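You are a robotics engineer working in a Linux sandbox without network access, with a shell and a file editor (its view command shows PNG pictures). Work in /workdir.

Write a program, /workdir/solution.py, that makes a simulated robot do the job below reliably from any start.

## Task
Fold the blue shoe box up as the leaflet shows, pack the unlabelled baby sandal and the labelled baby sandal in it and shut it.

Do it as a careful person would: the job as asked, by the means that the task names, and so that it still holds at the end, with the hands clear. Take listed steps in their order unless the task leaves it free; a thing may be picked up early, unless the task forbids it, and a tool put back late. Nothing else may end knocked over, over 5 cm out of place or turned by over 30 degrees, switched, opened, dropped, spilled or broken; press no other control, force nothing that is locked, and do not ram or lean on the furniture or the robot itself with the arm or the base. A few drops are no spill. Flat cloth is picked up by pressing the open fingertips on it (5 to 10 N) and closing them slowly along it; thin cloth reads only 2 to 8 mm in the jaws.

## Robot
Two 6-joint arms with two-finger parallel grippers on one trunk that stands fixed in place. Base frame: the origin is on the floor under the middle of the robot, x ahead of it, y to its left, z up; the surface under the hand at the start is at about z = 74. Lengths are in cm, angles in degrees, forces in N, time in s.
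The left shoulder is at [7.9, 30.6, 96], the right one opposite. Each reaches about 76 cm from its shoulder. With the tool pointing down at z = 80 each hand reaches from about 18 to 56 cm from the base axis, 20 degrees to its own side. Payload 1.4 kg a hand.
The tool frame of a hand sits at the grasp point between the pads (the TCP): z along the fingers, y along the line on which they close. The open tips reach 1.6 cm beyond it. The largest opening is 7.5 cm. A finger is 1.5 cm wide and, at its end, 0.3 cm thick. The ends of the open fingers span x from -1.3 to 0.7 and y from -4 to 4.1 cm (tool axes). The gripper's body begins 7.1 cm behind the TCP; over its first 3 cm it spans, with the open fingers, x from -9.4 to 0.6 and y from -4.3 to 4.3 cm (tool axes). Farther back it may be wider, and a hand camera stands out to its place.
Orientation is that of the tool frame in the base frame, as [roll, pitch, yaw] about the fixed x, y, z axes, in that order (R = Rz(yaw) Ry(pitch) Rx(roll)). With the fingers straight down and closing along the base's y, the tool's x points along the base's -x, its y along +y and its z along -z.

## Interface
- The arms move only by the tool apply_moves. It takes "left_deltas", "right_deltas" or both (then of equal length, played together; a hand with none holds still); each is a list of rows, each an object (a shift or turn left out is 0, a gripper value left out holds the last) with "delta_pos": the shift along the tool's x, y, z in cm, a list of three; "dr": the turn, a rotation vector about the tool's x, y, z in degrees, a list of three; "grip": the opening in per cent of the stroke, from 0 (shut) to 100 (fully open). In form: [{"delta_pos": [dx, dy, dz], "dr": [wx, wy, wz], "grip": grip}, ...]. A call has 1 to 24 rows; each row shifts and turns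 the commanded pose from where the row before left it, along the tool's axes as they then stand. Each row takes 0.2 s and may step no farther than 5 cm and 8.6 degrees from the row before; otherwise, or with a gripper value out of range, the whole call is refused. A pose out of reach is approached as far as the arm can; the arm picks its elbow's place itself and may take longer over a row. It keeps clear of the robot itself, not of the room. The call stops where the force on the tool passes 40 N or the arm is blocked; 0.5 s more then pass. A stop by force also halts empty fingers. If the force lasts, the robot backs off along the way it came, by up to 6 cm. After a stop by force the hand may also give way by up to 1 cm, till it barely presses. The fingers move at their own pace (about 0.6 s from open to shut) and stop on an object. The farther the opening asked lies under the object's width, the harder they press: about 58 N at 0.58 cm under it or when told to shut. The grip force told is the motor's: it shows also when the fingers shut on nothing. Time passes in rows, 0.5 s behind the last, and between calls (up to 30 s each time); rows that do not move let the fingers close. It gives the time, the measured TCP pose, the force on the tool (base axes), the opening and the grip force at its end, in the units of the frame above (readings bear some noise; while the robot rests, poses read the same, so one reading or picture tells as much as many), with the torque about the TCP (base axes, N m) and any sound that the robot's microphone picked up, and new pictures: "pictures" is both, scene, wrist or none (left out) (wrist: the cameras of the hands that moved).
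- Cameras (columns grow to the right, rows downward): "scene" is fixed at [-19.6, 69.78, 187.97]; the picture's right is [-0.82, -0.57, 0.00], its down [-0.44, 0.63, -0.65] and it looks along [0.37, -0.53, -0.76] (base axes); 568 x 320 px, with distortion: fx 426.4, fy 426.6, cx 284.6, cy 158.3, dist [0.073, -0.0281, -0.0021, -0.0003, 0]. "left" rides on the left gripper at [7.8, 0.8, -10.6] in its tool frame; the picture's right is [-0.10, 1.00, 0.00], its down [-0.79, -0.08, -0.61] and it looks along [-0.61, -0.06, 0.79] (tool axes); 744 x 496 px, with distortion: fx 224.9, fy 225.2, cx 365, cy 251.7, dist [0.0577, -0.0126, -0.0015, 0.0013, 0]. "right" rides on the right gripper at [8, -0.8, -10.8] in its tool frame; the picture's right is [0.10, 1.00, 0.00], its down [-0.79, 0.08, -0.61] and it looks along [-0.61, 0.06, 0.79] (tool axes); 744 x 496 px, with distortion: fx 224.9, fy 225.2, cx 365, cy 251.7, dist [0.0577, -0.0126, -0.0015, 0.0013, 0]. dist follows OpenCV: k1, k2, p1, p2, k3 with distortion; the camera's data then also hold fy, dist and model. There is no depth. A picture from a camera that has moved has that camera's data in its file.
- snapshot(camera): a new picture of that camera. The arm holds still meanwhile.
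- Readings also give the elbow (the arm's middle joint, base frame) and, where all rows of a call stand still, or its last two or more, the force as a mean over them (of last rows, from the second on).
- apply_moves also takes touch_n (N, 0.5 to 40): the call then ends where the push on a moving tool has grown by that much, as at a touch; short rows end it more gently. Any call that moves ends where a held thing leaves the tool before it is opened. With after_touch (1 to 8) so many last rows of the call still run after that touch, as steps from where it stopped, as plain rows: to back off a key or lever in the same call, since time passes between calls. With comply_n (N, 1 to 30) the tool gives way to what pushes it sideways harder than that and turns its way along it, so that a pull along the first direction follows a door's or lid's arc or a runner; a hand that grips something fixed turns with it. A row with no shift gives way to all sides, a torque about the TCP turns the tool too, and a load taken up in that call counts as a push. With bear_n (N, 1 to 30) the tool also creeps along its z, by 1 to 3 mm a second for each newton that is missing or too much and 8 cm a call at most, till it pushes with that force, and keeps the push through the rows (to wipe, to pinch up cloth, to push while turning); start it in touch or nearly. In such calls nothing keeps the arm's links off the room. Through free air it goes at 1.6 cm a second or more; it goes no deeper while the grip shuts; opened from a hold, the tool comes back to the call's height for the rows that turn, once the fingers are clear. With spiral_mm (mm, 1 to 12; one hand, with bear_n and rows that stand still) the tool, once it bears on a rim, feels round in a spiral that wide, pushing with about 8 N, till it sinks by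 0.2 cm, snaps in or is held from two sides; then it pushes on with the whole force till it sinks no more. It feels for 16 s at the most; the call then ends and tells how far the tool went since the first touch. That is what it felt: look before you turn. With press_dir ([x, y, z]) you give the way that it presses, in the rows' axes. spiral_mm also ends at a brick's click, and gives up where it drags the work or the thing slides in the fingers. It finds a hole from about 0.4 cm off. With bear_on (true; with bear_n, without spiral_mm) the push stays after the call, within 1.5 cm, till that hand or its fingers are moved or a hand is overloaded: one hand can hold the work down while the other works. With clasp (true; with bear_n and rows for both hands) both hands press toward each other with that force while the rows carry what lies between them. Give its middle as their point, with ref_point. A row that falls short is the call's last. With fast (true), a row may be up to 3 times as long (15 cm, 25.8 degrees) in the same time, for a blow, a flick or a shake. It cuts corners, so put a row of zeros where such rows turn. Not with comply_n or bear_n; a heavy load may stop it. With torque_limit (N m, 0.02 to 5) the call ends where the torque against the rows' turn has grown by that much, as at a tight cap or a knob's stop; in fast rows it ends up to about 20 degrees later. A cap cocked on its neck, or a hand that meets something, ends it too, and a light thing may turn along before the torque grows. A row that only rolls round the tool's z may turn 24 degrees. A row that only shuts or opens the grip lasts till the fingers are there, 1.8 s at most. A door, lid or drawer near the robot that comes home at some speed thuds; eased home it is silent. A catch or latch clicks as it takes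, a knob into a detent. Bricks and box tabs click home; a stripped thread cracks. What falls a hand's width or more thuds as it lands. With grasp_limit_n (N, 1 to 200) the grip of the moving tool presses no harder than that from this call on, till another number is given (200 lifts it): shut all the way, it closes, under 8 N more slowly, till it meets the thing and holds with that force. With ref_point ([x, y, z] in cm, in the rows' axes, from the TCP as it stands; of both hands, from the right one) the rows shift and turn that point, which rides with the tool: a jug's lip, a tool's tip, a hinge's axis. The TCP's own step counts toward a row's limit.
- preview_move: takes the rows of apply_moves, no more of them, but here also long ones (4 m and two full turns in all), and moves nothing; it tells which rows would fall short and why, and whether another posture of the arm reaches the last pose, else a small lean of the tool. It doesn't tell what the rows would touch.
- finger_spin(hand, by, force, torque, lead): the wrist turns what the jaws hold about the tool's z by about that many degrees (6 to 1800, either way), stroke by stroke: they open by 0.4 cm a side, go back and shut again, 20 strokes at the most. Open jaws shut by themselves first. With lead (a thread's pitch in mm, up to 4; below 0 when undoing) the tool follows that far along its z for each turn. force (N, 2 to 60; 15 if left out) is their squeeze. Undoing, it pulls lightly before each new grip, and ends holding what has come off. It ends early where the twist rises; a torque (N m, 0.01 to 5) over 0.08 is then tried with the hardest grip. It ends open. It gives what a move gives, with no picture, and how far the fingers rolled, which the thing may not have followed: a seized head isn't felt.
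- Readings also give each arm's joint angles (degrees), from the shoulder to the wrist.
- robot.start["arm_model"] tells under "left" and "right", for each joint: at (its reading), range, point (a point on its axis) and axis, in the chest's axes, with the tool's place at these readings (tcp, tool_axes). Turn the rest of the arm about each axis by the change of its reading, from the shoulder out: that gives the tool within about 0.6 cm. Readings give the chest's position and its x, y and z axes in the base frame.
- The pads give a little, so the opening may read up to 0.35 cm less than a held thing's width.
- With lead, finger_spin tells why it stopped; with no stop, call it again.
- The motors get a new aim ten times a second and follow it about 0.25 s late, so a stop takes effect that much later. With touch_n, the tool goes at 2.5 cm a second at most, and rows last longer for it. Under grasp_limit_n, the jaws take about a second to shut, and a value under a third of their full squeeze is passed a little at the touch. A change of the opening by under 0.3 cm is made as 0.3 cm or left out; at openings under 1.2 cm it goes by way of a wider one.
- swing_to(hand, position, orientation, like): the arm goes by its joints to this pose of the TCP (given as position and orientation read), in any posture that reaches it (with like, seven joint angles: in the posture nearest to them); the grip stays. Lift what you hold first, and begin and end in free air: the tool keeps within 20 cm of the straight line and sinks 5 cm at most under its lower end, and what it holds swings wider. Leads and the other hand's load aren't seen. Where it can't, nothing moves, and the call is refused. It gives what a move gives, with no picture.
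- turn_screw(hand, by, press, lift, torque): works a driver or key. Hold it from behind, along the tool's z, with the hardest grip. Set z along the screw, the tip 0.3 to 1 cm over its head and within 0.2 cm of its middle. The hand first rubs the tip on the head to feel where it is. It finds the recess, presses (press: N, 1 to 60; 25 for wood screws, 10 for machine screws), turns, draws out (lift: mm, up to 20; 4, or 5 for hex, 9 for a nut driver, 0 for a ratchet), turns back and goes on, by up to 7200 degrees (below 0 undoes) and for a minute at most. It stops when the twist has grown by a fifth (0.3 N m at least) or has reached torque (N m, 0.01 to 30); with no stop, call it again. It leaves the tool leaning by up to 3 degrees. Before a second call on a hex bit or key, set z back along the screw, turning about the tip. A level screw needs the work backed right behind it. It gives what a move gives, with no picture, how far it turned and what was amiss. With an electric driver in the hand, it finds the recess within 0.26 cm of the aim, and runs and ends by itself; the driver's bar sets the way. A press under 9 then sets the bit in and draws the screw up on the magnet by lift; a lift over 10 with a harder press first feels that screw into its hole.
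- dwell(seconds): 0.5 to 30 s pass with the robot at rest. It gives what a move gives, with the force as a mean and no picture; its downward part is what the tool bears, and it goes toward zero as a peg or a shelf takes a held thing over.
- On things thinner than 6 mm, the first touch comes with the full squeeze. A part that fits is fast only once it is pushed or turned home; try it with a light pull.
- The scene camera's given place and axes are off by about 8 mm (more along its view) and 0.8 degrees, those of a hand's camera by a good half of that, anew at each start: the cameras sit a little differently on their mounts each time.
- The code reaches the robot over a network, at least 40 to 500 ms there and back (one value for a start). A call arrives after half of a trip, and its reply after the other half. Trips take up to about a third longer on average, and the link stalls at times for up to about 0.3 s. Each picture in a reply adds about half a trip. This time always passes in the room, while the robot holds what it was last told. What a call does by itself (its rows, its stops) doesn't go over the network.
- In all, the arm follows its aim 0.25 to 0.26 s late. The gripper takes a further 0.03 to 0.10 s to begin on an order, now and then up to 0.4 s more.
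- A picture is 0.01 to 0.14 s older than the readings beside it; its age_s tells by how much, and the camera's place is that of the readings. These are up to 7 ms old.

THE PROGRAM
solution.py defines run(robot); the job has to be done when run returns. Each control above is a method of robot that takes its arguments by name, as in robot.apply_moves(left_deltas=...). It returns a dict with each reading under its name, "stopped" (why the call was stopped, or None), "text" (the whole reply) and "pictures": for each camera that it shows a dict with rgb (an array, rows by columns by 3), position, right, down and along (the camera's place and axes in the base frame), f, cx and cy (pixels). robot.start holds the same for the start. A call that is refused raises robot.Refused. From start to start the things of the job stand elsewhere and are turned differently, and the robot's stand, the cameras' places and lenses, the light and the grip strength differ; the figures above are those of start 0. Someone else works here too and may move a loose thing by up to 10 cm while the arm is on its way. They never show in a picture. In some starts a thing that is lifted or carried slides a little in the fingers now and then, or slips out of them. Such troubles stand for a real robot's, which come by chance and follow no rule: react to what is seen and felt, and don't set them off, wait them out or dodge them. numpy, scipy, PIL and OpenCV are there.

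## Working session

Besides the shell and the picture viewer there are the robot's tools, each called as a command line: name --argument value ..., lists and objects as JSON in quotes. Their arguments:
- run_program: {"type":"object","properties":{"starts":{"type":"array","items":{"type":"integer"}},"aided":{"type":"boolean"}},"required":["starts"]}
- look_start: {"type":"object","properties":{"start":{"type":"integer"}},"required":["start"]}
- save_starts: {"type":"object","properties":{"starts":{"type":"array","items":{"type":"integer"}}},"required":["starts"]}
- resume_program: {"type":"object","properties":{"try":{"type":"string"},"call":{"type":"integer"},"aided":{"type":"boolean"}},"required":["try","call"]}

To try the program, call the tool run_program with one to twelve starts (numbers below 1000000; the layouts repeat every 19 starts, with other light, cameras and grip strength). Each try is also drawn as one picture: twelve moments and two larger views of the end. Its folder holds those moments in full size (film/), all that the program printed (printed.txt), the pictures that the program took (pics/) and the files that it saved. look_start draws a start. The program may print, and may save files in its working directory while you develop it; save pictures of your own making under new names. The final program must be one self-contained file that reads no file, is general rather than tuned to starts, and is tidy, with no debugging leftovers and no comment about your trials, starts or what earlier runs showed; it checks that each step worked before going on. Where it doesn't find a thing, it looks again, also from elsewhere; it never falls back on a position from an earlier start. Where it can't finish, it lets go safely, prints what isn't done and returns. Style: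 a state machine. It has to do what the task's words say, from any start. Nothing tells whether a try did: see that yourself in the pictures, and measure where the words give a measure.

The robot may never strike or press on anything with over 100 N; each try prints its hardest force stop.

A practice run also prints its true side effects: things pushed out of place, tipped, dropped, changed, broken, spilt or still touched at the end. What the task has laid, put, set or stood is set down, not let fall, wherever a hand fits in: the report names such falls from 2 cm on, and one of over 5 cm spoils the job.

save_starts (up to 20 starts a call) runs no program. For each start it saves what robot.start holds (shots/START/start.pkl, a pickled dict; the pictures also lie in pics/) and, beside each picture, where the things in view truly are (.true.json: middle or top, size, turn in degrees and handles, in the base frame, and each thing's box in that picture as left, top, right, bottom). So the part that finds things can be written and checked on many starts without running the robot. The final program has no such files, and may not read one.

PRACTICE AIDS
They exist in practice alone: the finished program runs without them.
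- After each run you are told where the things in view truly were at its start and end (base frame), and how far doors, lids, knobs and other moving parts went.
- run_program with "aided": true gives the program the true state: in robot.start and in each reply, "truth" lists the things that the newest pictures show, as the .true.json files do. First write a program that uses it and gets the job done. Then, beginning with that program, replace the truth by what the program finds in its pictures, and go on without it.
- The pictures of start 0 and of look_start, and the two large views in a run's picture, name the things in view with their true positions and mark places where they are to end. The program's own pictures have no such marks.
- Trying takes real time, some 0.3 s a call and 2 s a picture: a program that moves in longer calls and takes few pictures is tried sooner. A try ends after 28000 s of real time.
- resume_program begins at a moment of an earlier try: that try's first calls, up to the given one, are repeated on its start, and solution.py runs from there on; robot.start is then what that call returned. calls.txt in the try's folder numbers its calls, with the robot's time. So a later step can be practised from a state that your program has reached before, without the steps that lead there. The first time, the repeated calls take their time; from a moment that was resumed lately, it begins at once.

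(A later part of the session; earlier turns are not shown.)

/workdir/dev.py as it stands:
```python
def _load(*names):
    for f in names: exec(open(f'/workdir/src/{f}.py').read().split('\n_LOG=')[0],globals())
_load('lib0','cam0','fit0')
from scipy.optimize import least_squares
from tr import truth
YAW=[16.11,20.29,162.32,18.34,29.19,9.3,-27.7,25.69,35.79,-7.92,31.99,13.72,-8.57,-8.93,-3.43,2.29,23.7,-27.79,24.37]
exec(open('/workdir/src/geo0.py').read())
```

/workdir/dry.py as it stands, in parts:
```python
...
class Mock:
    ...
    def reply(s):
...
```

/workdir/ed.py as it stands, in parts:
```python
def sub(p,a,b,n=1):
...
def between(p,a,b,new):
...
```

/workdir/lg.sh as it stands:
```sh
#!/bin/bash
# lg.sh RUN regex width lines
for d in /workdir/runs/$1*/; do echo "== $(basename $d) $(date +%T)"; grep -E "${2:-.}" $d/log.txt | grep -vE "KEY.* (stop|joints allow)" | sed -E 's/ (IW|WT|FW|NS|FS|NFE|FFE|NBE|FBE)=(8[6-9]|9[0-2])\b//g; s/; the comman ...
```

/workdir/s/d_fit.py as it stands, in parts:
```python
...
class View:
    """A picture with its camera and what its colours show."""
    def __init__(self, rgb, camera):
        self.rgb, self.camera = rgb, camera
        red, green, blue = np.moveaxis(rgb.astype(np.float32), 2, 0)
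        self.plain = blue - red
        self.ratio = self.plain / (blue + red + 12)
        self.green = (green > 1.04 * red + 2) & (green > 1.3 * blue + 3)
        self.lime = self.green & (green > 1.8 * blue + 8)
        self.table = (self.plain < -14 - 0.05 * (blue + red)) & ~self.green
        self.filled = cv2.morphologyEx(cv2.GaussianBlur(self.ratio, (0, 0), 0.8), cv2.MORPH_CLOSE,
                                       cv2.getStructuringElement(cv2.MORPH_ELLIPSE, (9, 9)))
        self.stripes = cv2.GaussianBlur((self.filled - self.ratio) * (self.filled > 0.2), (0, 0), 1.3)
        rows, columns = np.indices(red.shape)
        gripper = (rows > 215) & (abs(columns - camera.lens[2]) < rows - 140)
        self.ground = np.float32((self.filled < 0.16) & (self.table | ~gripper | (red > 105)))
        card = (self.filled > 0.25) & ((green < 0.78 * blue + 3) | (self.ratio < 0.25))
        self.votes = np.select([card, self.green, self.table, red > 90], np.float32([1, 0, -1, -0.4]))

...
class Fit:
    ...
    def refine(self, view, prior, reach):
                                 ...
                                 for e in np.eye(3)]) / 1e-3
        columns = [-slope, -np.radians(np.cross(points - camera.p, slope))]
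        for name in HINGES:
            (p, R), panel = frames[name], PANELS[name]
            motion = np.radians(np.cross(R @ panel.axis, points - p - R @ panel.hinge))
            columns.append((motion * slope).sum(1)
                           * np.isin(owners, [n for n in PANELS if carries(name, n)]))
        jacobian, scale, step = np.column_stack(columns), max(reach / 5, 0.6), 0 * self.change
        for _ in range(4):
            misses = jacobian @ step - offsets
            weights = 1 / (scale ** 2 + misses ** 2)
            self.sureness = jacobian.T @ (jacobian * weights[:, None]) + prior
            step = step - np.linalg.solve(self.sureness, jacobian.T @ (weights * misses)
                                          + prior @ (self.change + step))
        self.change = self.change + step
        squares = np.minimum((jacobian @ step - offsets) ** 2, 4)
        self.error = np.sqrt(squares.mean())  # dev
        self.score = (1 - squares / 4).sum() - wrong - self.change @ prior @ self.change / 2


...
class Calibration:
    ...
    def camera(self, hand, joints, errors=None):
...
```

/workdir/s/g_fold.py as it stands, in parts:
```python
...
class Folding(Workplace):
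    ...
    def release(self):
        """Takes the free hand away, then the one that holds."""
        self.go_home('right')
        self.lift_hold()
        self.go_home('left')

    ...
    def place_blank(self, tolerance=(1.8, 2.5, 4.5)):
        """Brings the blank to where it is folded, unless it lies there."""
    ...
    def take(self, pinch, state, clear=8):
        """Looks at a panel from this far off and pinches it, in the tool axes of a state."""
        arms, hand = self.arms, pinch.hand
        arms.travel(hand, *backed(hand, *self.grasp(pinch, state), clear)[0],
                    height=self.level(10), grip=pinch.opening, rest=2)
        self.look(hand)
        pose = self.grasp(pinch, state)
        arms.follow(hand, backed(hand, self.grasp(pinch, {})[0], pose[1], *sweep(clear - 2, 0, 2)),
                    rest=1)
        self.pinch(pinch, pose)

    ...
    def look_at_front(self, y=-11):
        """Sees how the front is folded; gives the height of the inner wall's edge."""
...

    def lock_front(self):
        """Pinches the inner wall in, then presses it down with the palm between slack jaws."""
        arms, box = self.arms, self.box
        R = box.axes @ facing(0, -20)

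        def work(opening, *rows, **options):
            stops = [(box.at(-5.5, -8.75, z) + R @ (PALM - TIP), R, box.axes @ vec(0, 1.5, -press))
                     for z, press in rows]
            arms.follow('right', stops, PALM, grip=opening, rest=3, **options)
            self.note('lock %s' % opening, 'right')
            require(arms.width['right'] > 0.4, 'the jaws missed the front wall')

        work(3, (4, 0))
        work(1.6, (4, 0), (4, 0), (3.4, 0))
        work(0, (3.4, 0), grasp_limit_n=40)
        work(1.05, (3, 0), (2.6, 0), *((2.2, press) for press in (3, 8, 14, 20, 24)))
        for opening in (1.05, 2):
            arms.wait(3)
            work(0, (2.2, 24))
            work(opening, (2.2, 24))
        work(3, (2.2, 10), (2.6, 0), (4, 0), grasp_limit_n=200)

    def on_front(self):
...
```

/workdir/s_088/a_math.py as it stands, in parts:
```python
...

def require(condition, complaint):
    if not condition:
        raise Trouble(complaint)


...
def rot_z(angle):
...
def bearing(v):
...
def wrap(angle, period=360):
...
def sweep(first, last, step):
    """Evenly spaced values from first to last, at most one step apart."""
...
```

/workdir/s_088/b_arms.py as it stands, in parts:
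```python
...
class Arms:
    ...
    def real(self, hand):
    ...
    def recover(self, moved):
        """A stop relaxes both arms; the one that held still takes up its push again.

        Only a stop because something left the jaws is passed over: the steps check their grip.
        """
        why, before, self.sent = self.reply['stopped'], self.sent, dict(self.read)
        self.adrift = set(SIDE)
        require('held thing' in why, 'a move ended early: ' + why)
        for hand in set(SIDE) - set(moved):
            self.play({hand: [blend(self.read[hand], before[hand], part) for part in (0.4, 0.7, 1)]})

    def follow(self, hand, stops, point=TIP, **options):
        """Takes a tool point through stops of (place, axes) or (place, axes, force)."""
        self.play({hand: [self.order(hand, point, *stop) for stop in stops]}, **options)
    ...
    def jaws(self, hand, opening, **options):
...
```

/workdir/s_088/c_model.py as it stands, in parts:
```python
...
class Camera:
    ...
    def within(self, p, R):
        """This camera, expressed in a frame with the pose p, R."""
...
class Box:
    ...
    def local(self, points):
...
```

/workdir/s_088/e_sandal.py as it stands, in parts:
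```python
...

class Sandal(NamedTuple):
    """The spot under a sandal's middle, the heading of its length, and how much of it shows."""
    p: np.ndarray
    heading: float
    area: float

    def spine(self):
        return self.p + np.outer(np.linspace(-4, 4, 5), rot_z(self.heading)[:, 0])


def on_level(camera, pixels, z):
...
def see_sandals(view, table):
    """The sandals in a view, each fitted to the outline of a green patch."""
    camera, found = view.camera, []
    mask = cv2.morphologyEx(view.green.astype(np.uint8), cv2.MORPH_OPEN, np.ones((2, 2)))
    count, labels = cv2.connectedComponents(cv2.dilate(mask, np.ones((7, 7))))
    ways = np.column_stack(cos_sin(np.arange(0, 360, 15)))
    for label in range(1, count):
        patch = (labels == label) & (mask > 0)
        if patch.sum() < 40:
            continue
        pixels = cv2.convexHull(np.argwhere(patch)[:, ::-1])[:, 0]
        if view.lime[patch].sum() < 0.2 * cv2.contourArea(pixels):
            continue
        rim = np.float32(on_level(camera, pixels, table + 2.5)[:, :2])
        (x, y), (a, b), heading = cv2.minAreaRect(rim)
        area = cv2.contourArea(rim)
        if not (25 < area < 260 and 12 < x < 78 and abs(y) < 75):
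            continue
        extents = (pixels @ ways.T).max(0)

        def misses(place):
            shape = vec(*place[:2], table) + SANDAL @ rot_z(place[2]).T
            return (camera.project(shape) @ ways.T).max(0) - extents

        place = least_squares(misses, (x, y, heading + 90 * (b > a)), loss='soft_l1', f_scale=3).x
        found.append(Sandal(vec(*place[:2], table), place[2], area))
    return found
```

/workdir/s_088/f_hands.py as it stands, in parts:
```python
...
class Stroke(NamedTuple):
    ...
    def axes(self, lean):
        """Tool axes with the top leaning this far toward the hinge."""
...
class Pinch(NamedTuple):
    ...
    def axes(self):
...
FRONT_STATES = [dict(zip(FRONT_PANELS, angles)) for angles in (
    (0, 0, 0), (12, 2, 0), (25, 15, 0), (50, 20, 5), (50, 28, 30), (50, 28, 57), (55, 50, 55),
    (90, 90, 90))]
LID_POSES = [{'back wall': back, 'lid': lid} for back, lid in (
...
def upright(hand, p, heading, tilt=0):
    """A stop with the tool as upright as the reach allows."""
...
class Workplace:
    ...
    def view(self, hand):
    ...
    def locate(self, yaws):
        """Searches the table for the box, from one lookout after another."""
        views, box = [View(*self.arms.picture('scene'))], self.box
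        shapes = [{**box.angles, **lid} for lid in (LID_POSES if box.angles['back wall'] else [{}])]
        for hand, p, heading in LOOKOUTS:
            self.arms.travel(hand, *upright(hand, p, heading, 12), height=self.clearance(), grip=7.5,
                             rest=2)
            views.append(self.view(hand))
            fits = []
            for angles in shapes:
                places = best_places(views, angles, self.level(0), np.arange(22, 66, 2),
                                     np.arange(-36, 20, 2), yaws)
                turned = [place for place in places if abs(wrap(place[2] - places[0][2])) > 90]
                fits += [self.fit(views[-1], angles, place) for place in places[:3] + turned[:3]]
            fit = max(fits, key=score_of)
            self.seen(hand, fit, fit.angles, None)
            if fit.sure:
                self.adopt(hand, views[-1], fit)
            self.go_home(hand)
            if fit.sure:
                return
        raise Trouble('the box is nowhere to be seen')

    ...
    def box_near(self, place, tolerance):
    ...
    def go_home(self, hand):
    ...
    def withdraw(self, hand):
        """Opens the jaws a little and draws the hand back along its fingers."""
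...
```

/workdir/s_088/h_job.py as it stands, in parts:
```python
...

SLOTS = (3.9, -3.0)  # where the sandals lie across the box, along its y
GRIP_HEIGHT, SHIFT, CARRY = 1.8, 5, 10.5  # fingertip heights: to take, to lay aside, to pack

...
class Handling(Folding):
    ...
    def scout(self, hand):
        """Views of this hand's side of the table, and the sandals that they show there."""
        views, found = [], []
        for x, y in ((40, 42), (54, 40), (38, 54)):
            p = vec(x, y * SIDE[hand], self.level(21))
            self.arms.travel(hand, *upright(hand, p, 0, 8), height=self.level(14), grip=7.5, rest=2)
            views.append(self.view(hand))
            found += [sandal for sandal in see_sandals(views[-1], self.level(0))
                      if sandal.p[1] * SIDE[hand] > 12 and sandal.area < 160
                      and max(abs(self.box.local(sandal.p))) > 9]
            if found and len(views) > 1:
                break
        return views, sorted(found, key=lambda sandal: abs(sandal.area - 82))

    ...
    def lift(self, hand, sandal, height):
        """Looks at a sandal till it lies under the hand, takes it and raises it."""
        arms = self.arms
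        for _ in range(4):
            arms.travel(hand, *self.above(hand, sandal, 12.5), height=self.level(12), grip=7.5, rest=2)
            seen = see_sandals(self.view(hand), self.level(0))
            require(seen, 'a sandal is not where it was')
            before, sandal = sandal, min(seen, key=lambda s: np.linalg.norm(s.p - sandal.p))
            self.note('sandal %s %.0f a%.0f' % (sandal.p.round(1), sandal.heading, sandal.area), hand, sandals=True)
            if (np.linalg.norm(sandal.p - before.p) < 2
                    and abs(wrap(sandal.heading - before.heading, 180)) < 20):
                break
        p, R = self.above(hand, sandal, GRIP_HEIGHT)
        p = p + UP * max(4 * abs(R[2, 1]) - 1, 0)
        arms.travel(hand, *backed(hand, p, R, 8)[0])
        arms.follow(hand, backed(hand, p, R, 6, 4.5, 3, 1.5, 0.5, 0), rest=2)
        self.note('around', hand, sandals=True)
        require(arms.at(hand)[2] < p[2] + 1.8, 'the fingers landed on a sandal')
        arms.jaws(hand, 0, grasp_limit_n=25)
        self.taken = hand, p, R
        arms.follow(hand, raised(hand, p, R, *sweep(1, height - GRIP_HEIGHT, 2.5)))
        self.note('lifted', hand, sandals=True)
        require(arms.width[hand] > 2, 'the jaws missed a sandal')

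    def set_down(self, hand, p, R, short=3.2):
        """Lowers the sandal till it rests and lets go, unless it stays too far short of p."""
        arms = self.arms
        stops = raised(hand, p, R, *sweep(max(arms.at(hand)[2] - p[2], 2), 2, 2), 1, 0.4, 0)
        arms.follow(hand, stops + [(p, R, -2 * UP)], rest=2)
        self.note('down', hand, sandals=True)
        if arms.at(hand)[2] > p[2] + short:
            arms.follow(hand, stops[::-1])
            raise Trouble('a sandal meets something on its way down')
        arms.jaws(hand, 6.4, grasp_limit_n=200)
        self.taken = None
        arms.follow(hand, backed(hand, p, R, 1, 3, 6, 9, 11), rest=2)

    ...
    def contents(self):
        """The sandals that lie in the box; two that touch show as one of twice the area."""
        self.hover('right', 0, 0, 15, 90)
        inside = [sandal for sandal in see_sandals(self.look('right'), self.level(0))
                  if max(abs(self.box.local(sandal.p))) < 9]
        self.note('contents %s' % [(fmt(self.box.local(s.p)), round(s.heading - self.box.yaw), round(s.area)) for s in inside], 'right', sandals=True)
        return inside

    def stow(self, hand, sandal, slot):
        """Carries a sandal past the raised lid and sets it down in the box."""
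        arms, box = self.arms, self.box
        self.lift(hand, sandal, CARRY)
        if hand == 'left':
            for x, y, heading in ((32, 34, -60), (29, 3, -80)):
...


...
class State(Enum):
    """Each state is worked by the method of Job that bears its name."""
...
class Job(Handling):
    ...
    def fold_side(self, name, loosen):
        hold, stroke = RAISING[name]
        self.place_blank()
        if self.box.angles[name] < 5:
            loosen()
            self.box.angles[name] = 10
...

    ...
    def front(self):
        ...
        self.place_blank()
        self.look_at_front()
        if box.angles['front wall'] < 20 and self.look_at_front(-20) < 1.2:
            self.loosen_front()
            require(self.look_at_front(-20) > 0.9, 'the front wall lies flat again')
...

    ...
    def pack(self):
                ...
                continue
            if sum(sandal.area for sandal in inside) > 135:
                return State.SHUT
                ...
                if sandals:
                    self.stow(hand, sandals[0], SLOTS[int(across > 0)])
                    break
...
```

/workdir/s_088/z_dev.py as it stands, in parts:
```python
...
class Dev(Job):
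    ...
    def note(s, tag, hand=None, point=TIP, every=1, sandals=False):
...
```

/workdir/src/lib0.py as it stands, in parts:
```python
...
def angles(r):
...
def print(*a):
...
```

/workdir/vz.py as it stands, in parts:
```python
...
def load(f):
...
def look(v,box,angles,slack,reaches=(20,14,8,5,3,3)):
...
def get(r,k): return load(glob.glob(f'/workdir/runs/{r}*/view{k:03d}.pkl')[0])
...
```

```bash
cd /workdir; cp -r s s_090; cat > t.py <<'E'
from vz import *
old=see_sandals
def new(view, table):
    v=type('V',(),{})(); v.camera=view.camera; v.lime=view.lime
    core=cv2.morphologyEx(view.lime.astype(np.uint8),cv2.MORPH_OPEN,np.ones((2,2)))
    v.green=view.green&(cv2.dilate(core,np.ones((5,5)))>0)
    return old(v,table)
res=[]
for f in sorted(glob.glob('runs/*/view*.pkl')):
    if int(f.split('/')[1][:3])<71: continue
    d=pickle.load(open(f,'rb')); w=d.get('where','')
    if not w.startswith(('lift','scout')): continue
    d=load(f); v=View(d['rgb'],d['camera']); m=-1 if d['mirrored'] else 1
    T=[(vec(t['centre'][0],m*t['centre'][1],0),m*(t['yaw']+90)) for n,t in d['things'].items() if n.endswith('baby sandal')]
    if not T: continue
    o=[]
    for fn in (old,new):
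        S=fn(v,d['B'].origin[2]); row=[]
        for s in S:
            c,y=min(T,key=lambda t:np.linalg.norm((t[0]-s.p)[:2])); e=rot_z(-y)@(s.p-c)
            row.append((e[0],e[1],wrap(s.heading-y,180),s.area))
        o.append(row)
    same=len(o[0])==len(o[1]) and all(abs(np.array(a)-b)[:2].max()<0.4 for a,b in zip(*o))
    if not same: print(f[5:30],w[:5],[np.array(x).round(1) for x in o[0]],'->',[np.array(x).round(1) for x in o[1]])
    if w.startswith('lift'): res+=[x for x in o[1] if abs(x[0])<9]
r=np.array(res); print(len(r),r.mean(0),r.std(0),abs(r).max(0))
E
python3 t.py
cat > t2.py <<'E'
from vz import *
for f in sorted(glob.glob('runs/*/view*.pkl')):
    if int(f.split('/')[1][:3])<70: continue
    d=pickle.load(open(f,'rb'))
    if 'stow' not in d.get('where','') or not d['where'].startswith('look'): continue
    d=load(f); v=View(d['rgb'],d['camera']); p,R,w=d['pose'][d['hand']]
    g=np.mgrid[-2:14:0.1,-1.2:1.3:0.3,0.6:0.7].reshape(3,-1).T
    m=v.at(v.lime,(p+g@R.T)[None])[0]>0.9
    name=('unlabelled' if (d['hand']=='left')!=d['mirrored'] else 'labelled')+' baby sandal'
    t=d['things'].get(name); mm=-1 if d['mirrored'] else 1
    c=vec(t['centre'][0],mm*t['centre'][1],t['centre'][2]); tb=d['true']
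    fit=look(v,d['B'],d['B'].angles,{'back wall':5,'lid':5})
    cl=rot_z(-tb[2])@(c-vec(tb[0],tb[1],74.0)); cam=v.camera.within(p,R)
    ct=cam.p+cam.R@fit.camera.R.T@(cl-fit.camera.p)
    print(f[5:17],d['hand'][0],'%.1f true %.1f diff %.1f  yaw %.0f'%(g[m,0].max(),ct[0],g[m,0].max()-ct[0],wrap(mm*(t['yaw']+90)-tb[2])),end=' | ' if d['hand']=='left' else '\n')
E
python3 t2.py
```

```text
072_start2/view008.pkl scout [array([ 3.2,  0.1, 14.1, 96.8])] -> [array([ 0.2, -1.3,  4.2, 86.9])]
077_start2/view011.pkl scout [array([  1.6,   0.4,  -8.7, 105.7])] -> [array([-0.2,  1.3,  0.1, 84.6])]
077_start2/view012.pkl lift: [array([  2. ,   0.5,  -8.5, 113.6]), array([  0.8,  -0.9,  -1. , 181.4])] -> [array([-0.1,  1.2,  4.6, 79.9]), array([  0.8,  -1. ,  -1.1, 179.5])]
077_start2/view013.pkl lift: [array([ 0.4,  1.7, 11.4, 94. ]), array([  1.6,  -1. ,  -0.7, 188.4])] -> [array([-0.1,  1.2,  0.5, 80.9]), array([  1.6,  -1. ,  -0.7, 187.6])]
077_start2/view014.pkl lift: [array([ 1.3,  0.7, -5.6, 86.9]), array([ -3.8,  -0.2, -30.4, 120.1])] -> [array([-0.2,  1.1,  2.4, 79.4]), array([ -3.9,  -0.4, -27.7, 115.1])]
085_start1/view054.pkl lift: [array([-0.1,  0.1,  4.9, 82.7]), array([-3.4, -3.6, 70.4, 50.7])] -> [array([-0.1,  0.1,  4.9, 82.7]), array([-4.4, -6. , 75.1, 45.6])]
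085_start3/view052.pkl scout [array([  4.1,  -2.6, -79.7,  30.5])] -> [array([  4.6,  -2.3, -77. ,  28.9])]
085_start4/view061.pkl lift: [array([ 2. , -1.1, -2.5, 77.6]), array([-1.4,  1.9, 57.3, 56.9])] -> [array([ 2. , -1.1, -2.5, 77.6])]
085_start4/view062.pkl lift: [array([ 2. , -1.3, -0.3, 78.2]), array([ 0.2,  2.1, 48.8, 54.3])] -> [array([ 2. , -1.3, -0.3, 78.2]), array([ 1.6,  2. , 44. , 30.4])]
085_start5/view059.pkl lift: [array([-1.7,  0.2, -2.2, 70.9]), array([-0.8, -1.5, 72.3, 78.4])] -> [array([-1.7,  0.2, -2.2, 70.9]), array([-2.4, -5.4, 87.3, 42.5])]
086_start5/view052.pkl scout [array([-1.4,  0.2,  5.8, 77. ]), array([  0.9,  -0.4,  12.9, 117.4])] -> [array([-1.4,  0.2,  5.8, 77. ]), array([ 4.3, -2.1, 86.1, 51.1]), array([-3.3, -2.5, 75.9, 45.9])]
086_start5/view054.pkl lift: [array([-1.8,  0.1, -2.2, 70.8]), array([-0.9, -1.8, 74.3, 75.9])] -> [array([-1.8,  0.1, -2.2, 70.8]), array([-2.3, -5.5, 87.5, 43.2])]
086_start7/view052.pkl lift: [array([-4.5, -0.5, -3.5, 70.9]), array([ 0.9, -0.6, 80.7, 62. ])] -> [array([-4.5, -0.5, -3.5, 70.7]), array([ 0.8,  1.7, 83.7, 56.7])]
090_start10/view049.pkl scout [array([ 1.2,  1.3,  0.7, 78.5]), array([ -0.3,   0.1,  12.6, 110.6])] -> [array([ 1.2,  1.3,  0.7, 78.5]), array([ 3.1, -1.5, 86.1, 50.2]), array([-4.5, -1.9, 75.6, 43.6])]
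090_start13/view048.pkl lift: [array([ 3.9, -1.2, -6.9, 85.8])] -> [array([ 1.4, -0.9, -1.7, 79.6])]
090_start13/view049.pkl lift: [array([  5.8,  -1.2, -10.9,  92.7])] -> [array([ 1.4, -0.8, -2.4, 81.5])]
090_start13/view053.pkl scout [array([-1.1, -6. , 89.8, 36.7])] -> [array([ -1.3,  -6.4, -87.1,  35.3])]
89 [ 0.  -0.3  8.  82. ] [ 1.9  1.9 28.3 30.9] [  5.2   6.5  88.1 211.4]
071_start15/ l 7.0 true -0.2 diff 7.2  yaw -2 | 071_start15/ r 6.9 true -0.5 diff 7.4  yaw 178
073_start0/v l 7.0 true -0.5 diff 7.5  yaw -178 | 073_start0/v r 7.2 true 0.5 diff 6.7  yaw 1
077_start6/v l 6.5 true -0.6 diff 7.1  yaw 1 | 077_start6/v r 7.3 true 0.2 diff 7.1  yaw 1
077_start8/v l 6.7 true 0.9 diff 5.8  yaw -10 | 077_start8/v l 6.5 true -0.1 diff 6.6  yaw -5 | 077_start8/v r 7.1 true 0.2 diff 6.9  yaw 0
085_start1/v l 6.5 true -1.2 diff 7.7  yaw 172 | 085_start1/v r 6.7 true -0.8 diff 7.5  yaw 176
085_start3/v l 7.1 true -0.1 diff 7.2  yaw 0 | 085_start3/v r 7.1 true -0.5 diff 7.6  yaw 176
085_start4/v l 6.3 true -1.3 diff 7.6  yaw 170 | 085_start4/v l 7.0 true -0.4 diff 7.4  yaw 166 | 085_start4/v l 6.9 true -0.3 diff 7.2  yaw 157 | 085_start5/v l 6.9 true -0.6 diff 7.5  yaw -177 | 085_start5/v r 7.2 true 0.2 diff 7.0  yaw 2
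086_start4/v l 7.1 true -0.4 diff 7.5  yaw -179 | 086_start4/v r 7.1 true -0.3 diff 7.4  yaw -175
086_start5/v l 6.9 true -0.6 diff 7.5  yaw -177 | 086_start5/v r 7.3 true 0.2 diff 7.1  yaw 1
086_start7/v l 7.0 true -0.1 diff 7.1  yaw -1 | 086_start7/v r 6.0 true -0.7 diff 6.7  yaw 1
086_start9/v l 7.0 true -0.1 diff 7.1  yaw -1 | 086_start9/v r 6.8 true -0.6 diff 7.4  yaw 177
090_start10/ l 6.7 true -0.9 diff 7.6  yaw -180 | 090_start10/ r 7.0 true -0.4 diff 7.4  yaw 179
090_start12/ l 7.0 true -0.2 diff 7.2  yaw -1 | 090_start12/ r 7.1 true -0.4 diff 7.5  yaw 176
090_start13/ l 3.2 true -5.1 diff 8.3  yaw -172 | 090_start13/ r 7.4 true 0.4 diff 7.0  yaw 2
```

```bash
cd /workdir; cat ed.py; cat > t.py <<'E'
from ed import *
# sandal mask
sub(D,"""        self.lime = self.green & (green > 1.8 * blue + 8)
""","""        self.lime = cv2.morphologyEx(np.uint8(self.green & (green > 1.8 * blue + 8)),
                                     cv2.MORPH_OPEN, np.ones((2, 2)))
""")
sub(E,'''each fitted to the outline of a green patch."""''','''each fitted to the outline of what is bright in a green patch."""''')
sub(E,"""    ways = np""","""    bright = (mask & cv2.dilate(view.lime, np.ones((5, 5)))) > 0
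    ways = np""")
sub(E,"(labels == label) & (mask > 0)","(labels == label) & bright")
open(E,'a').write('''

def offset_in_jaws(view, p, R):
    """How far along the tool's x the middle of the sandal is that a tool with this pose holds."""
    spots = np.mgrid[-2:14:0.1, -1.2:1.3:0.3, 0.6:0.7].reshape(3, -1).T
    lime = view.at(view.lime, p + spots[None] @ R.T)[0] > 0.9
    require(lime.any(), 'a sandal slipped out of the jaws')
    return spots[lime, 0].max() - SANDAL_END
''')
sub(E,"""

class Sandal(""","""
SANDAL_END = 7.2  # from its middle to its toe, or to the loop at its heel


class Sandal(""")
sub(H,"SLOTS = (3.9, -3.0)","SLOTS = (4.3, -3.0)")
sub(H,"for x, y in ((40, 42), (54, 40), (38, 54)):","for x, y in ((40, 42), (54, 40), (38, 54), (24, 48), (24, 22)):")
sub(H,"if sandal.p[1] * SIDE[hand] > 12 and sandal.area < 160","if (sandal.p[1] - PACK_PLACE[1]) * SIDE[hand] > 0 and sandal.area < 160")
sub(H,"""        arms.jaws(hand, 0, grasp_limit_n=25)
        self.taken""","""        arms.jaws(hand, 0, grasp_limit_n=25)
        if arms.width[hand] < SOLE:
            self.note('regrip', hand, sandals=True)
            arms.jaws(hand, 7.5)
            arms.jaws(hand, 0)
        self.taken""")
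sub(H,"GRIP_HEIGHT, SHIFT","SOLE = 4.15  # jaws that shut farther have only the soft upper of a sandal\nGRIP_HEIGHT, SHIFT")
sub(H,"arms.jaws(hand, 6.4, grasp_limit_n=200)","arms.jaws(hand, 7.5, grasp_limit_n=200)")
sub(H,"""        self.look(hand)
        require(arms.width[hand] > 2, 'a sandal slipped out of the jaws')
        require(self.box_near(PACK_PLACE, (5, 5, 15)), 'the box has moved away')
        self.set_down(hand, *upright(hand, box.at(0, slot, GRIP_HEIGHT + CARD), box.yaw))
""","""        offset = offset_in_jaws(self.look(hand), arms.at(hand, 0 * TIP), arms.axes(hand))
        self.note('offset %.1f' % offset, hand, sandals=True)
        require(arms.width[hand] > 2, 'a sandal slipped out of the jaws')
        require(abs(offset) < 4, 'a sandal has slid in the jaws')
        require(self.box_near(PACK_PLACE, (5, 5, 15)), 'the box has moved away')
        self.set_down(hand, *upright(hand, box.at(offset, slot, GRIP_HEIGHT + CARD), box.yaw))
""")
E
python3 t.py; grep -n "lime" s/*.py; grep -hE "click" runs/08[5-9]*/log.txt runs/090*/log.txt | cut -c1-100; sed -n '/CHECKPOINT rolled/,/CHECKPOINT back/p' runs/090_start10/log.txt | cut -c1-170
```

```text
def sub(p,a,b,n=1):
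    s=open(p).read(); assert s.count(a)>=1,(p,a); open(p,'w').write(s.replace(a,b) if n==0 else s.replace(a,b,n))
def between(p,a,b,new):
    s=open(p).read(); i=s.index(a); j=s.index(b,i); open(p,'w').write(s[:i]+new+s[j:])
A,B,C,D,E,F,G,H,Z=['s/%s.py'%n for n in 'a_math b_arms c_model d_fit e_sandal f_hands g_fold h_job z_dev'.split()]
s/d_fit.py:13:        self.lime = cv2.morphologyEx(np.uint8(self.green & (green > 1.8 * blue + 8)),
s/e_sandal.py:35:    bright = (mask & cv2.dilate(view.lime, np.ones((5, 5)))) > 0
s/e_sandal.py:42:        if view.lime[patch].sum() < 0.2 * cv2.contourArea(pixels):
s/e_sandal.py:63:    lime = view.at(view.lime, p + spots[None] @ R.T)[0] > 0.9
s/e_sandal.py:64:    require(lime.any(), 'a sandal slipped out of the jaws')
s/e_sandal.py:65:    return spots[lime, 0].max() - SANDAL_END
!! KEY 612.9 heard click, click lock_front:1347
!! KEY 705.3 heard click, click lock_front:1347
!! KEY 637.9 heard click, click lock_front:1347
!! KEY 624.0 heard click, click lock_front:1347
!! KEY 603.9 heard click, click lock_front:1359
!! KEY 611.5 heard click, click lock_front:1357
!! KEY 623.5 heard click, click lock_front:1357
!! KEY 560.2 heard click, click lock_front:1359
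!! KEY 580.2 heard click, click lock_front:1362
!! KEY 659.9 heard click, click lock_front:1364
!! KEY 573.4 heard click, click lock_front:1362
CHECKPOINT rolled11 558.6 
## lock 3 560.4 r (-4.7 -8.0 4.0) lag (-0.8 -0.3 -0.0) w 3.04 (38.6 -11.0 3.0 0.0) NFE=90 NS=86 FBE=89 WT=45 IW=101 FW=89 NBE=86 FS=86 FFE=90
!! STOP 562.0 stopped in row 2 (right hand): the held thing left the tool; the commanded pose is now the measured one [] lock_front:1358<front:1767
## lock 1.6 565.6 r (-4.9 -8.4 3.8) lag (-0.5 0.1 -0.5) w 1.6 (38.6 -11.0 3.0 0.0) NFE=90 NS=88 FBE=89 WT=47 IW=118 FW=90 NBE=86 FS=88 FFE=90
## lock 0 567.6 r (-4.9 -8.8 3.8) lag (-0.6 0.5 -0.4) w 0.68 (38.6 -11.0 3.0 0.0) NFE=90 NS=88 FBE=89 WT=55 IW=124 FW=90 NBE=86 FS=88 FFE=90
## lock 1.05 570.1 r (-5.6 -8.8 2.4) lag (-3.8 -0.3 -3.7) w 1.06 (38.6 -11.0 3.0 0.0) NFE=90 NS=88 FBE=89 WT=69 IW=108 FW=90 NBE=86 FS=88 FFE=90
## lock 0 575.2 r (-5.6 -8.9 2.4) lag (-3.8 -0.2 -3.7) w 0.72 (38.6 -11.0 3.0 0.0) NFE=90 NS=89 FBE=89 WT=72 IW=108 FW=90 NBE=86 FS=89 FFE=90
## lock 1.05 576.6 r (-5.6 -8.9 2.3) lag (-3.8 -0.2 -3.6) w 1.02 (38.6 -11.0 3.0 0.0) NFE=90 NS=89 FBE=89 WT=81 IW=98 FW=90 NBE=86 FS=89 FFE=90
!! KEY 580.2 heard click, click lock_front:1362
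## lock 0 582.0 r (-5.6 -8.9 2.3) lag (-3.8 -0.2 -3.6) w 0.74 (38.6 -11.0 3.0 0.0) NFE=90 NS=89 FBE=89 WT=87 IW=94 FW=90 NBE=86 FS=89 FFE=90
## lock 2 583.5 r (-5.6 -9.3 2.3) lag (-3.8 0.2 -3.6) w 2.0 (38.6 -11.0 3.0 0.0) NFE=90 NS=89 FBE=89 WT=90 IW=91 FW=90 NBE=86 FS=89 FFE=90
## lock 3 585.3 r (-5.6 -8.6 3.5) lag (0.2 0.3 0.4) w 3.0 (38.6 -11.0 3.0 0.0) NFE=90 NS=89 FBE=89 WT=89 IW=91 FW=90 NBE=86 FS=89 FFE=90
look 35 r 588.8 297/21 e0.8  FW=89 WT=91 IW=95 | dA NFE=-5 FBE=4 NBE=6 FFE=-7 box (38.8 -12.0 2.2) err (0.2 -1.0 -0.8)
CHECKPOINT back12 598.6 
```

```bash
cd /workdir; cat > t.py <<'E'
from ed import *
sub(A,'''def require(''','''class Stopped(Trouble):
    """A move ended early, as where the force on the tool grew too large."""


def require(''')
sub(B,"""        require('held thing' in why, 'a move ended early: ' + why)
""","")
sub(B,"""for part in (0.4, 0.7, 1)]})
""","""for part in (0.4, 0.7, 1)]})
        if 'held thing' not in why:
            raise Stopped(why)
""")
sub(G,"def lock_front(self):","def lock_front(self, force):")
sub(G,"*((2.2, press) for press in (3, 8, 14, 20, 24)))","*((2.2, press) for press in sweep(3, force, 4)))")
sub(G,"""            work(0, (2.2, 24))
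            work(opening, (2.2, 24))
        work(3, (2.2, 10), (2.6, 0), (4, 0), grasp_limit_n=200)
""","""            work(0, (2.2, force))
            work(opening, (2.2, force))
        work(3, (2.2, 10), (2.6, 0), (4, 0), grasp_limit_n=200)
""")
sub(G,"self.note('lock %s' % opening, 'right')","self.note('lock %s F%s' % (opening, fmt(arms.reply[arms.real('right') + '_contact_force'])), 'right')")
sub(H,"""            for _ in range(4):
                if arms.clicks < 2:
                    self.lock_front()
""","""            for force in (24, 21, 18, 24, 27):
                if arms.clicks < 2:
                    with suppress(Stopped):
                        self.lock_front(force)
""")
sub(H,"""        self.place_blank()
        self.look_at_front()
        if box""","""        self.look_at_front()
        self.place_blank()
        if box""")
sub(F,"(50, 28, 57), (55, 50, 55),\n    (90, 90, 90))]","(50, 28, 57), (55, 50, 55),\n    (52, 27, 72), (90, 90, 90))]")
sub(F,"""        shapes = [{**box.angles, **lid} for lid in (LID_POSES if box.angles['back wall'] else [{}])]
""","""        guesses = (LID_POSES if box.angles['back wall'] else
                   FRONT_STATES if box.angles['front wall'] else [{}])
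""")
sub(F,"for angles in shapes:\n","for guess in guesses:\n                angles = {**box.angles, **guess}\n")
E
python3 t.py
cat > m.py <<'E'
def main(j):
    j.limit=2
    arms=j.arms
    for force in (24, 21, 18, 24, 27):
        if arms.clicks < 2:
            with suppress(Stopped):
                j.lock_front(force)
    j.withdraw('right')
    j.look_at_front()
E
python3 mk.py m.py 090_start11 rolled
```

```text
runs/090_start11/rolled11.ck ['219 555.2 s apply_moves']
```

resume_program --try "090_start11" --call 219 --aided true

```text
start 11: the program ran to its end; ended at 588 s after 16 calls; force stops 0; side effects: bx box is still touched; picture: runs/092_start11/film.png
truly, at the start (base frame, cm): blue shoe box middle [44.5, -17.8, 74.1], turned 14.0 degrees; unlabelled baby sandal middle [51.3, 25.2, 76.6], turned 98.0 degrees; blue shoe box inside top [44.5, -17.6, 74.2], turned 14.0 degrees; labelled baby sandal middle [43.7, -53.9, 76.6], turned 16.0 degrees; folded child t-shirt middle [40.1, 50.8, 79.1], turned -90.0 degrees; folded child t-shirt middle [40.3, 51.5, 77.1], turned -89.0 degrees; folded child t-shirt middle [39.1, 50.9, 75.0], turned -91.0 degrees; blue shoe box lid flap middle [36.0, 17.1, 74.1], turned to 0.0 degrees (shut 90.0, open 0.0); blue shoe box left front ear middle [35.7, -32.0, 74.1], turned to -0.0 degrees (shut 90.0, open 0.0); tape dispenser middle [-2.0, -83.0, 99.6], turned -160.0 degrees; blue shoe box lid middle [38.7, 5.9, 74.1], turned to -0.0 degrees (shut 90.0, open 0.0); blue shoe box left lid wing middle [28.1, 3.7, 74.1], turned to -0.0 degrees (shut 90.0, open 0.0); blue shoe box inner wall middle [49.2, -36.8, 74.1], turned to -0.0 degrees (shut 90.0, open 0.0); blue shoe box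 right lid wing middle [49.2, 8.9, 74.1], turned to 0.0 degrees (shut 90.0, open 0.0); blue shoe box wall top middle [48.3, -33.3, 74.1], turned to -0.0 degrees (shut 90.0, open 0.0); blue shoe box left side middle [32.9, -20.6, 74.1], turned to -0.0 degrees (shut 90.0, open 0.0)
truly, at the end (base frame, cm): blue shoe box middle [36.7, -11.5, 74.1], turned 5.0 degrees; unlabelled baby sandal middle [36.5, 34.2, 76.6], turned 94.0 degrees; blue shoe box inside top [36.6, -11.4, 74.2], turned 5.0 degrees; labelled baby sandal middle [43.7, -53.9, 76.6], turned 16.0 degrees; blue shoe box left back ear middle [30.2, -3.1, 77.5], turned to 87.9 degrees (shut 90.0, open 0.0); blue shoe box right back ear middle [41.7, -2.2, 77.5], turned to 88.0 degrees (shut 90.0, open 0.0); blue shoe box back wall middle [35.7, 0.8, 74.2], turned to 1.2 degrees (shut 90.0, open 0.0); blue shoe box wall top middle [37.4, -20.3, 80.8], turned to 89.1 degrees (shut 90.0, open 0.0); blue shoe box left side middle [28.0, -12.2, 77.5], turned to 89.2 degrees (shut 90.0, open 0.0); blue shoe box right side middle [45.3, -10.8, 77.5], turned to 89.3 degrees (shut 90.0, open 0.0); blue shoe box front wall middle [37.4, -20.6, 77.5], turned to 89.6 degrees (shut 90.0, open 0.0); blue shoe box inner wall middle [37.3, -20.0, 77.5], turned to 90.3 degrees (shut 90.0, open 0.0); blue shoe box left front ear middle [31.7, -20.7, 77.5], turned to 89.6 degrees (shut 90.0, open 0.0); blue shoe box right front ear middle [43.1, -19.8, 77.5], turned to 89.6 degrees (shut 90.0, open 0.0); blue shoe box lid middle [34.7, 12.8, 74.2], turned to -1.5 degrees (shut 90.0, open 0.0); blue shoe box left lid wing middle [23.9, 12.3, 74.2], turned to 1.0 degrees (shut 90.0, open 0.0)
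truly, parts that move: blue shoe box lid flap turns from 90 (shut) to 0 (open) degrees: 0 at the start, 0 to 1.3 on the way, 0.3 at the end; blue shoe box left front ear turns from 90 (shut) to 0 (open) degrees: -0 at the start, -2.4 to 146.9 on the way, 89.6 at the end; blue shoe box lid turns from 90 (shut) to 0 (open) degrees: -0 at the start, -1.7 to 6.7 on the way, -1.5 at the end; blue shoe box left lid wing turns from 90 (shut) to 0 (open) degrees: -0 at the start, -0 to 5.6 on the way, 1 at the end; blue shoe box inner wall turns from 90 (shut) to 0 (open) degrees: -0 at the start, -0.1 to 124.7 on the way, 90.3 at the end; blue shoe box right lid wing turns from 90 (shut) to 0 (open) degrees: 0 at the start, 0 to 3 on the way, 1 at the end; blue shoe box wall top turns from 90 (shut) to 0 (open) degrees: -0 at the start, -0 to 90 on the way, 89.1 at the end; blue shoe box left side turns from 90 (shut) to 0 (open) degrees: -0 at the start, -0 to 137 on the way, 89.2 at the end
```

```bash
cd /workdir; ./lg.sh 092 . 230 40
```

```text
== 092_start11 14:08:05
!! STOP 556.8 stopped in row 3 (right hand): the held thing left the tool [] lock_front:1376
## lock 3 F(1.4 1.7 1.9) 560.1 r (-4.2 -7.7 4.2) lag (-1.2 -0.6 -0.2) w 3.0 (36.7 -11.5 5.0 0.0) IW=110 WT=34
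## lock 1.6 F(0.6 -1.1 5.5) 562.4 r (-4.3 -8.2 4.1) lag (-1.2 -0.1 -0.7) w 1.68 (36.7 -11.5 5.0 0.0) IW=117 WT=45
## lock 0 F(2.1 -0.3 3.0) 564.1 r (-4.3 -8.5 4.0) lag (-1.1 0.2 -0.7) w 0.67 (36.7 -11.5 5.0 0.0) IW=125 WT=55
## lock 1.05 F(0.1 -0.6 24.9) 567.2 r (-5.4 -8.5 2.4) lag (-4.0 -0.4 -3.5) w 1.09 (36.7 -11.5 5.0 0.0) IW=107 WT=69
## lock 0 F(2.8 1.4 24.2) 572.8 r (-5.4 -8.7 2.4) lag (-4.0 -0.2 -3.4) w 0.76 (36.7 -11.5 5.0 0.0) IW=108 WT=72
!! KEY 574.3 heard click, click lock_front:1383
## lock 1.05 F(0.2 0.0 23.5) 574.3 r (-5.4 -8.7 2.3) lag (-4.0 -0.2 -3.3) w 1.06 (36.7 -11.5 5.0 0.0) IW=96 WT=83
## lock 0 F(1.9 0.6 23.5) 579.7 r (-5.4 -8.7 2.2) lag (-4.0 -0.2 -3.3) w 0.78 (36.7 -11.5 5.0 0.0)
## lock 2 F(-0.1 -1.1 23.1) 581.5 r (-5.4 -9.1 2.2) lag (-4.0 0.2 -3.3) w 1.96 (36.7 -11.5 5.0 0.0)
## lock 3 F(0.3 0.4 -0.7) 583.4 r (-5.8 -8.6 3.5) lag (0.4 0.3 0.5) w 2.97 (36.7 -11.5 5.0 0.0)
look 1 r 587.3 271/16 e0.9  | dA NFE=-5 NBE=5 FFE=-6 box (37.6 -12.5 3.4) err (0.9 -1.0 -1.6)
END 587.3 16 calls 0 troubles
```

```bash
cd /workdir; cat > t.py <<'E'
from vz import *
for f in sorted(glob.glob('runs/*/view*.pkl')):
    if int(f.split('/')[1][:3])<70: continue
    d=pickle.load(open(f,'rb'))
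    if not d.get('where','').startswith('look') or 'contents' not in d['where']: continue
    d=load(f); v=View(d['rgb'],d['camera']); box=d['B']
    if v.lime.sum()<300: continue
    fit=look(v,box,box.angles,{'back wall':5,'lid':5}); tip=d['pose']['right'][0]+d['pose']['right'][1]@TIP
    turn=fit.camera.R@v.camera.R.T; box.yaw=bearing(turn[0]); box.origin[:2]=(tip-box.axes@(fit.camera.p+turn@(tip-v.camera.p)))[:2]
    px=np.argwhere(v.lime)[:,::-1]; L=box.local(on_level(v.camera,px,box.origin[2]+6.7))[:,:2]; r=abs(L).max(1)
    S=[s for s in see_sandals(v,box.origin[2]) if max(abs(box.local(s.p)))<9]
    k=r<13
    if k.any(): print(f[5:25],'x',np.percentile(L[k,0],[.3,99.7]),'y',np.percentile(L[k,1],[.3,99.7]),((r>8.7)&k).sum(),[(box.local(s.p)[:2],round(wrap(s.heading-box.yaw,180)),round(s.area)) for s in S])
E
python3 t.py
```

```text
071_start15/view023. x [-6.6  4.9] y [-0.6  5.5] 0 [(array([-0.2,  4.4]), -8, 88)]
071_start15/view028. x [-6.4  6.3] y [-6.4  5.3] 0 [(array([-0.2, -3.1]), 0, 193)]
073_start0/view022.p x [-5.7  6.5] y [-0.  6.] 0 [(array([-0.1,  5.2]), 3, 90)]
073_start0/view027.p x [-6.9  6.4] y [-6.   5.7] 0 [(array([0.9, 0.5]), 78, 197)]
077_start6/view051.p x [-7.4  4.6] y [-0.   6.3] 0 [(array([-1. ,  5.3]), -6, 91)]
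077_start6/view056.p x [-7.1  5. ] y [-6.2  6. ] 0 [(array([0.8, 0.8]), -85, 200)]
077_start8/view051.p x [-7.   4.7] y [-0.9  5.8] 0 [(array([-0.7,  4.5]), -14, 88)]
077_start8/view056.p x [-6.9  4.7] y [-6.3  5.7] 0 [(array([0.1, 0.5]), -85, 187)]
085_start1/view051.p x [-6.4  5.6] y [0.1 6.2] 0 [(array([-0.9,  5.5]), 2, 89)]
085_start1/view056.p x [-6.2  6.3] y [-6.4  5.8] 0 [(array([1.4, 0.1]), -86, 211)]
085_start3/view055.p x [-6.3  5.6] y [-0.6  5.6] 0 [(array([0.1, 4.6]), -7, 92)]
085_start3/view060.p x [-6.   6.6] y [-6.4  5.4] 0 [(array([0.9, 0.1]), -85, 200)]
085_start5/view056.p x [-5.8  6.3] y [-0.1  5.9] 0 [(array([-0.2,  5.1]), 3, 89)]
085_start5/view061.p x [-6.6  6.3] y [-6.4  5.5] 0 [(array([1.6, 0.3]), 77, 198)]
086_start4/view051.p x [-5.6  6.6] y [-0.2  5.8] 0 [(array([0.1, 5. ]), 4, 88)]
086_start4/view057.p x [-5.7  6.7] y [-6.1  5.6] 0 [(array([-0.4, -2.3]), 10, 192)]
086_start5/view051.p x [-5.7  6.4] y [-0.4  5.7] 0 [(array([-0.1,  5. ]), 3, 89)]
086_start5/view056.p x [-6.8  6.3] y [-6.5  5.5] 0 [(array([1.5, 0.2]), 78, 199)]
086_start7/view049.p x [-6.7  4.9] y [-0.4  5.7] 0 [(array([-0.5,  4.6]), -7, 87)]
086_start7/view054.p x [-6.6  5.1] y [-6.3  5.5] 0 [(array([1.5, 0.5]), -86, 185)]
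086_start9/view046.p x [-6.5  5.1] y [-0.7  5.4] 0 [(array([-0.2,  4.3]), -7, 87)]
086_start9/view051.p x [-6.1  6.6] y [-6.5  5.2] 0 [(array([1.6, 0.1]), -85, 193)]
090_start10/view048. x [-6.1  6. ] y [-0.3  5.7] 0 [(array([-0.6,  5. ]), 3, 89)]
090_start10/view053. x [-6.   6.4] y [-6.2  5.5] 0 [(array([-0.2, -2.9]), 1, 201)]
090_start12/view057. x [-6.5  5.4] y [-0.6  5.5] 0 [(array([-0.3,  4.5]), -6, 89)]
090_start12/view062. x [-6.4  5.5] y [-0.7  5.4] 0 [(array([-0.2,  4.6]), -6, 89)]
090_start13/view051. x [-1.6 11.6] y [ 0.7 10.6] 960 [(array([5.2, 7. ]), 16, 128)]
090_start13/view056. x [-6.9 10.8] y [-6.6 10.2] 449 [(array([-0.8, -2.9]), -1, 81), (array([4.8, 7.1]), 15, 131)]
```

```bash
cd /workdir; cat > t.py <<'E'
from ed import *
sub(G,"sweep(3, force, 4)","sweep(2, force, 2.8)")
sub(E,"25 < area < 260","25 < area < 300")
sub(H,"and sandal.area < 160","and sandal.area < PAIR")
sub(H,"SOLE = 4.15","PAIR = 150  # two sandals cover more than this area, one less\nSOLE = 4.15")
sub(H,"""                  if max(abs(self.box.local(sandal.p))) < 9]
""","""                  if max(abs(self.box.local(sandal.p))) < 9 and sandal.area > 50]
""")
sub(H,"""    def stow(self""",'''    def lies_well(self, sandal):
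        """Whether a sandal lies flat between the walls and, if alone, leaves room for the other."""
        x, y, _ = abs(self.box.local(sandal.p))
        aside = y > 1.6 and abs(wrap(sandal.heading - self.box.yaw, 180)) < 25
        return x < 3 and y < 6.8 and (aside or PAIR < sandal.area < 250)

    def stow(self''')
between(H,"            if sum(sandal.area for sandal in inside) > 135:","            self.go_home('right')\n            for hand in hands","""            astray = [sandal for sandal in inside if not self.lies_well(sandal)]
            across = sum(box.local(sandal.p)[1] for sandal in inside if self.lies_well(sandal))
            slot = SLOTS[int(across > 0)]
            if astray:
                self.stow('right', astray[0], slot)
                continue
            if sum(sandal.area for sandal in inside) > PAIR:
                return State.SHUT
""")
sub(H,"sandals[0], SLOTS[int(across > 0)])","sandals[0], slot)")
E
python3 t.py; python3 mk.py 'j.limit=4; GO'; cat dry.py | head -70; python3 dry.py 12 | grep -vE "card|set down|joint [0-9]" | tail -25 | cut -c1-200
```

```text
import sys,os,pickle,numpy as np,base64,warnings
from scipy.spatial.transform import Rotation as Rot
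warnings.simplefilter('ignore')
os.makedirs('/tmp/dry',exist_ok=True); src=open('/workdir/solution.py').read(); os.chdir('/tmp/dry')
G={}; exec(compile(src,'/workdir/solution.py','exec'),G); st=int(sys.argv[1]) if len(sys.argv)>1 else 15
LIM=float(sys.argv[2]) if len(sys.argv)>2 else 1.5
sys.path.insert(0,'/workdir'); from tr import truth
import dev as D
SEQ={}; G['DRY']=True; J=G['Dev']; T=truth(st)
class FakeFit: good=sure=True; score=1
def look(j,hand,*scans):
    if scans and (scans[0] is G['LID_POSES'] or scans[0] is G['LID_STATES']): scans=()
    if scans and "wall top" in scans[0][0]:
        k=SEQ['F']=SEQ.get('F',-1)+1; j.box.angles.update(G['FRONT_STATES'][[0,0,1,1,-1][min(k,4)]]); scans=()
    for n in [n for g in scans for n in g[0]]:
        k=SEQ[n]=SEQ.get(n,-1)+1
        seq=[12,86] if "side" in n else [25] if n=="back wall" else [67] if n=="flap" else [11] if n=='wall top' else [90] if n=='lid' else [85]
        j.box.angles[n]=seq[min(k,len(seq)-1)]
    return G['View'].__new__(G['View'])
J.look=look; J.seen=lambda *a:None
def fit(j,*a,**k): f=FakeFit(); f.angles=j.box.angles; return f
J.fit=fit
def adopt(j,*a):
    if not SEQ.get('found'): SEQ['found']=1; j.box.put(j.true_box()[:3])
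J.adopt=adopt if not G.get('STATE') else lambda *a:None
G['best_places']=lambda *a:[(0,0,0)]
C=G['Calibration']; C.add_view=lambda *a:None; C.solve=lambda s:True
SAND={}
def sandals():
    if not SAND:
        m=-1 if G['JOB'].arms.mirrored else 1
        for n,t in T.items():
            if n.endswith('baby sandal'): SAND[n]=G['Sandal'](np.array([t['centre'][0],m*t['centre'][1],74.]),m*(t['yaw']+90),82)
    return SAND
G['see_sandals']=lambda v,z:list(sandals().values())
sd=J.set_down
def set_down(j,hand,p,R,**k):
    n=min(sandals(),key=lambda n:np.linalg.norm(SAND[n].p-j.taken[1])); SAND[n]=G['Sandal'](np.r_[p[:2],74],G['bearing'](-R[:,0]),82); print('   set down',n,p.round(1)); sd(j,hand,p,R)
J.set_down=set_down
def contents(j):
    j.hover('right',0,0,15,90); return [s for s in sandals().values() if max(abs(j.box.local(s.p)))<9]
J.contents=contents
fs=J.free_spot
def free_spot(j,hand,views): return fs(j,hand,[G['View'](*j.arms.seen(j.arms.robot.start['pictures'][n])) for n in ('scene',j.arms.real(hand))])
J.free_spot=free_spot
A=G['Arms']; order=A.order
class Pose(tuple): pass
def noforce(s,hand,point,p,R,force=None):
    o=Pose(order(s,hand,point,p,R,force*np.array([1,1,0]) if os.environ.get('SLIP') and force is not None else None))
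    o.forced=order(s,hand,point,p,R,force); return o
A.order=noforce
from scipy.spatial import cKDTree
def linkgap(a,b):
    cut=lambda S:(S[0][S[1]>=9],S[1][S[1]>=9])
    return min(D.gap(cut(a),b),D.gap(a,cut(b)))
play=A.play; LAST={}
def checked(s,paths,**k):
    w=(9,); b=99
    for goals in list(zip(*paths.values()))[::-2][::-1]:
        for h,g in zip(paths,goals): LAST[h]=getattr(g,'forced',g)
        S={h:D.arm_skin(h,*LAST.get(h,s.sent[h]),s.width[h]) for h in ('left','right')}; w=min(w,linkgap(*S.values()))
        for h in paths: X,I=S[h]; b=min(b,X[(I<9)&(X[:,2]<84.5),0].min(initial=99))
    if b<18: print(where(),'| command body %.1f'%b)
    if w[0]<LIM+1: print(where(),'| command',float(w[0]),w[1:])
    return play(s,paths,**k)
A.play=checked
def where():
    f=sys._getframe(); o=[]
    while f:
        if f.f_code.co_filename.endswith('solution.py') and isinstance(f.f_locals.get('self'),G['Job']) and f.f_code.co_name!='work': o.append(f.f_code.co_name+':'+str(f.f_lineno)+(' '+str(f.f_locals['name']) if 'name' in f.f_locals and not o else ''))
, line 2064, in run
    try: main(j); log('END', robot.time, robot.n, 'calls', j.troubles, 'troubles', fang(j.true_angles()))
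         ~~~~^^^
  File "/workdir/solution.py", line 2071, in main
    j.limit=4; j.work(State[j.state])
               ~~~~~~^^^^^^^^^^^^^^^^
  File "/workdir/solution.py", line 1934, in work
    state, lost = getattr(self, state.name.lower())(), False
                  ~~~~~~~~~~~~~~~~~~~~~~~~~~~~~~~~~^^
  File "/workdir/solution.py", line 1881, in pack
    self.stow(hand, sandals[0], slot)
    ~~~~~~~~~^^^^^^^^^^^^^^^^^^^^^^^^
  File "/workdir/solution.py", line 1656, in stow
    offset = offset_in_jaws(self.look(hand), arms.at(hand, 0 * TIP), arms.axes(hand))
  File "/workdir/solution.py", line 859, in offset_in_jaws
    lime = view.at(view.lime, p + spots[None] @ R.T)[0] > 0.9
                   ^^^^^^^^^
AttributeError: 'View' object has no attribute 'lime'
```

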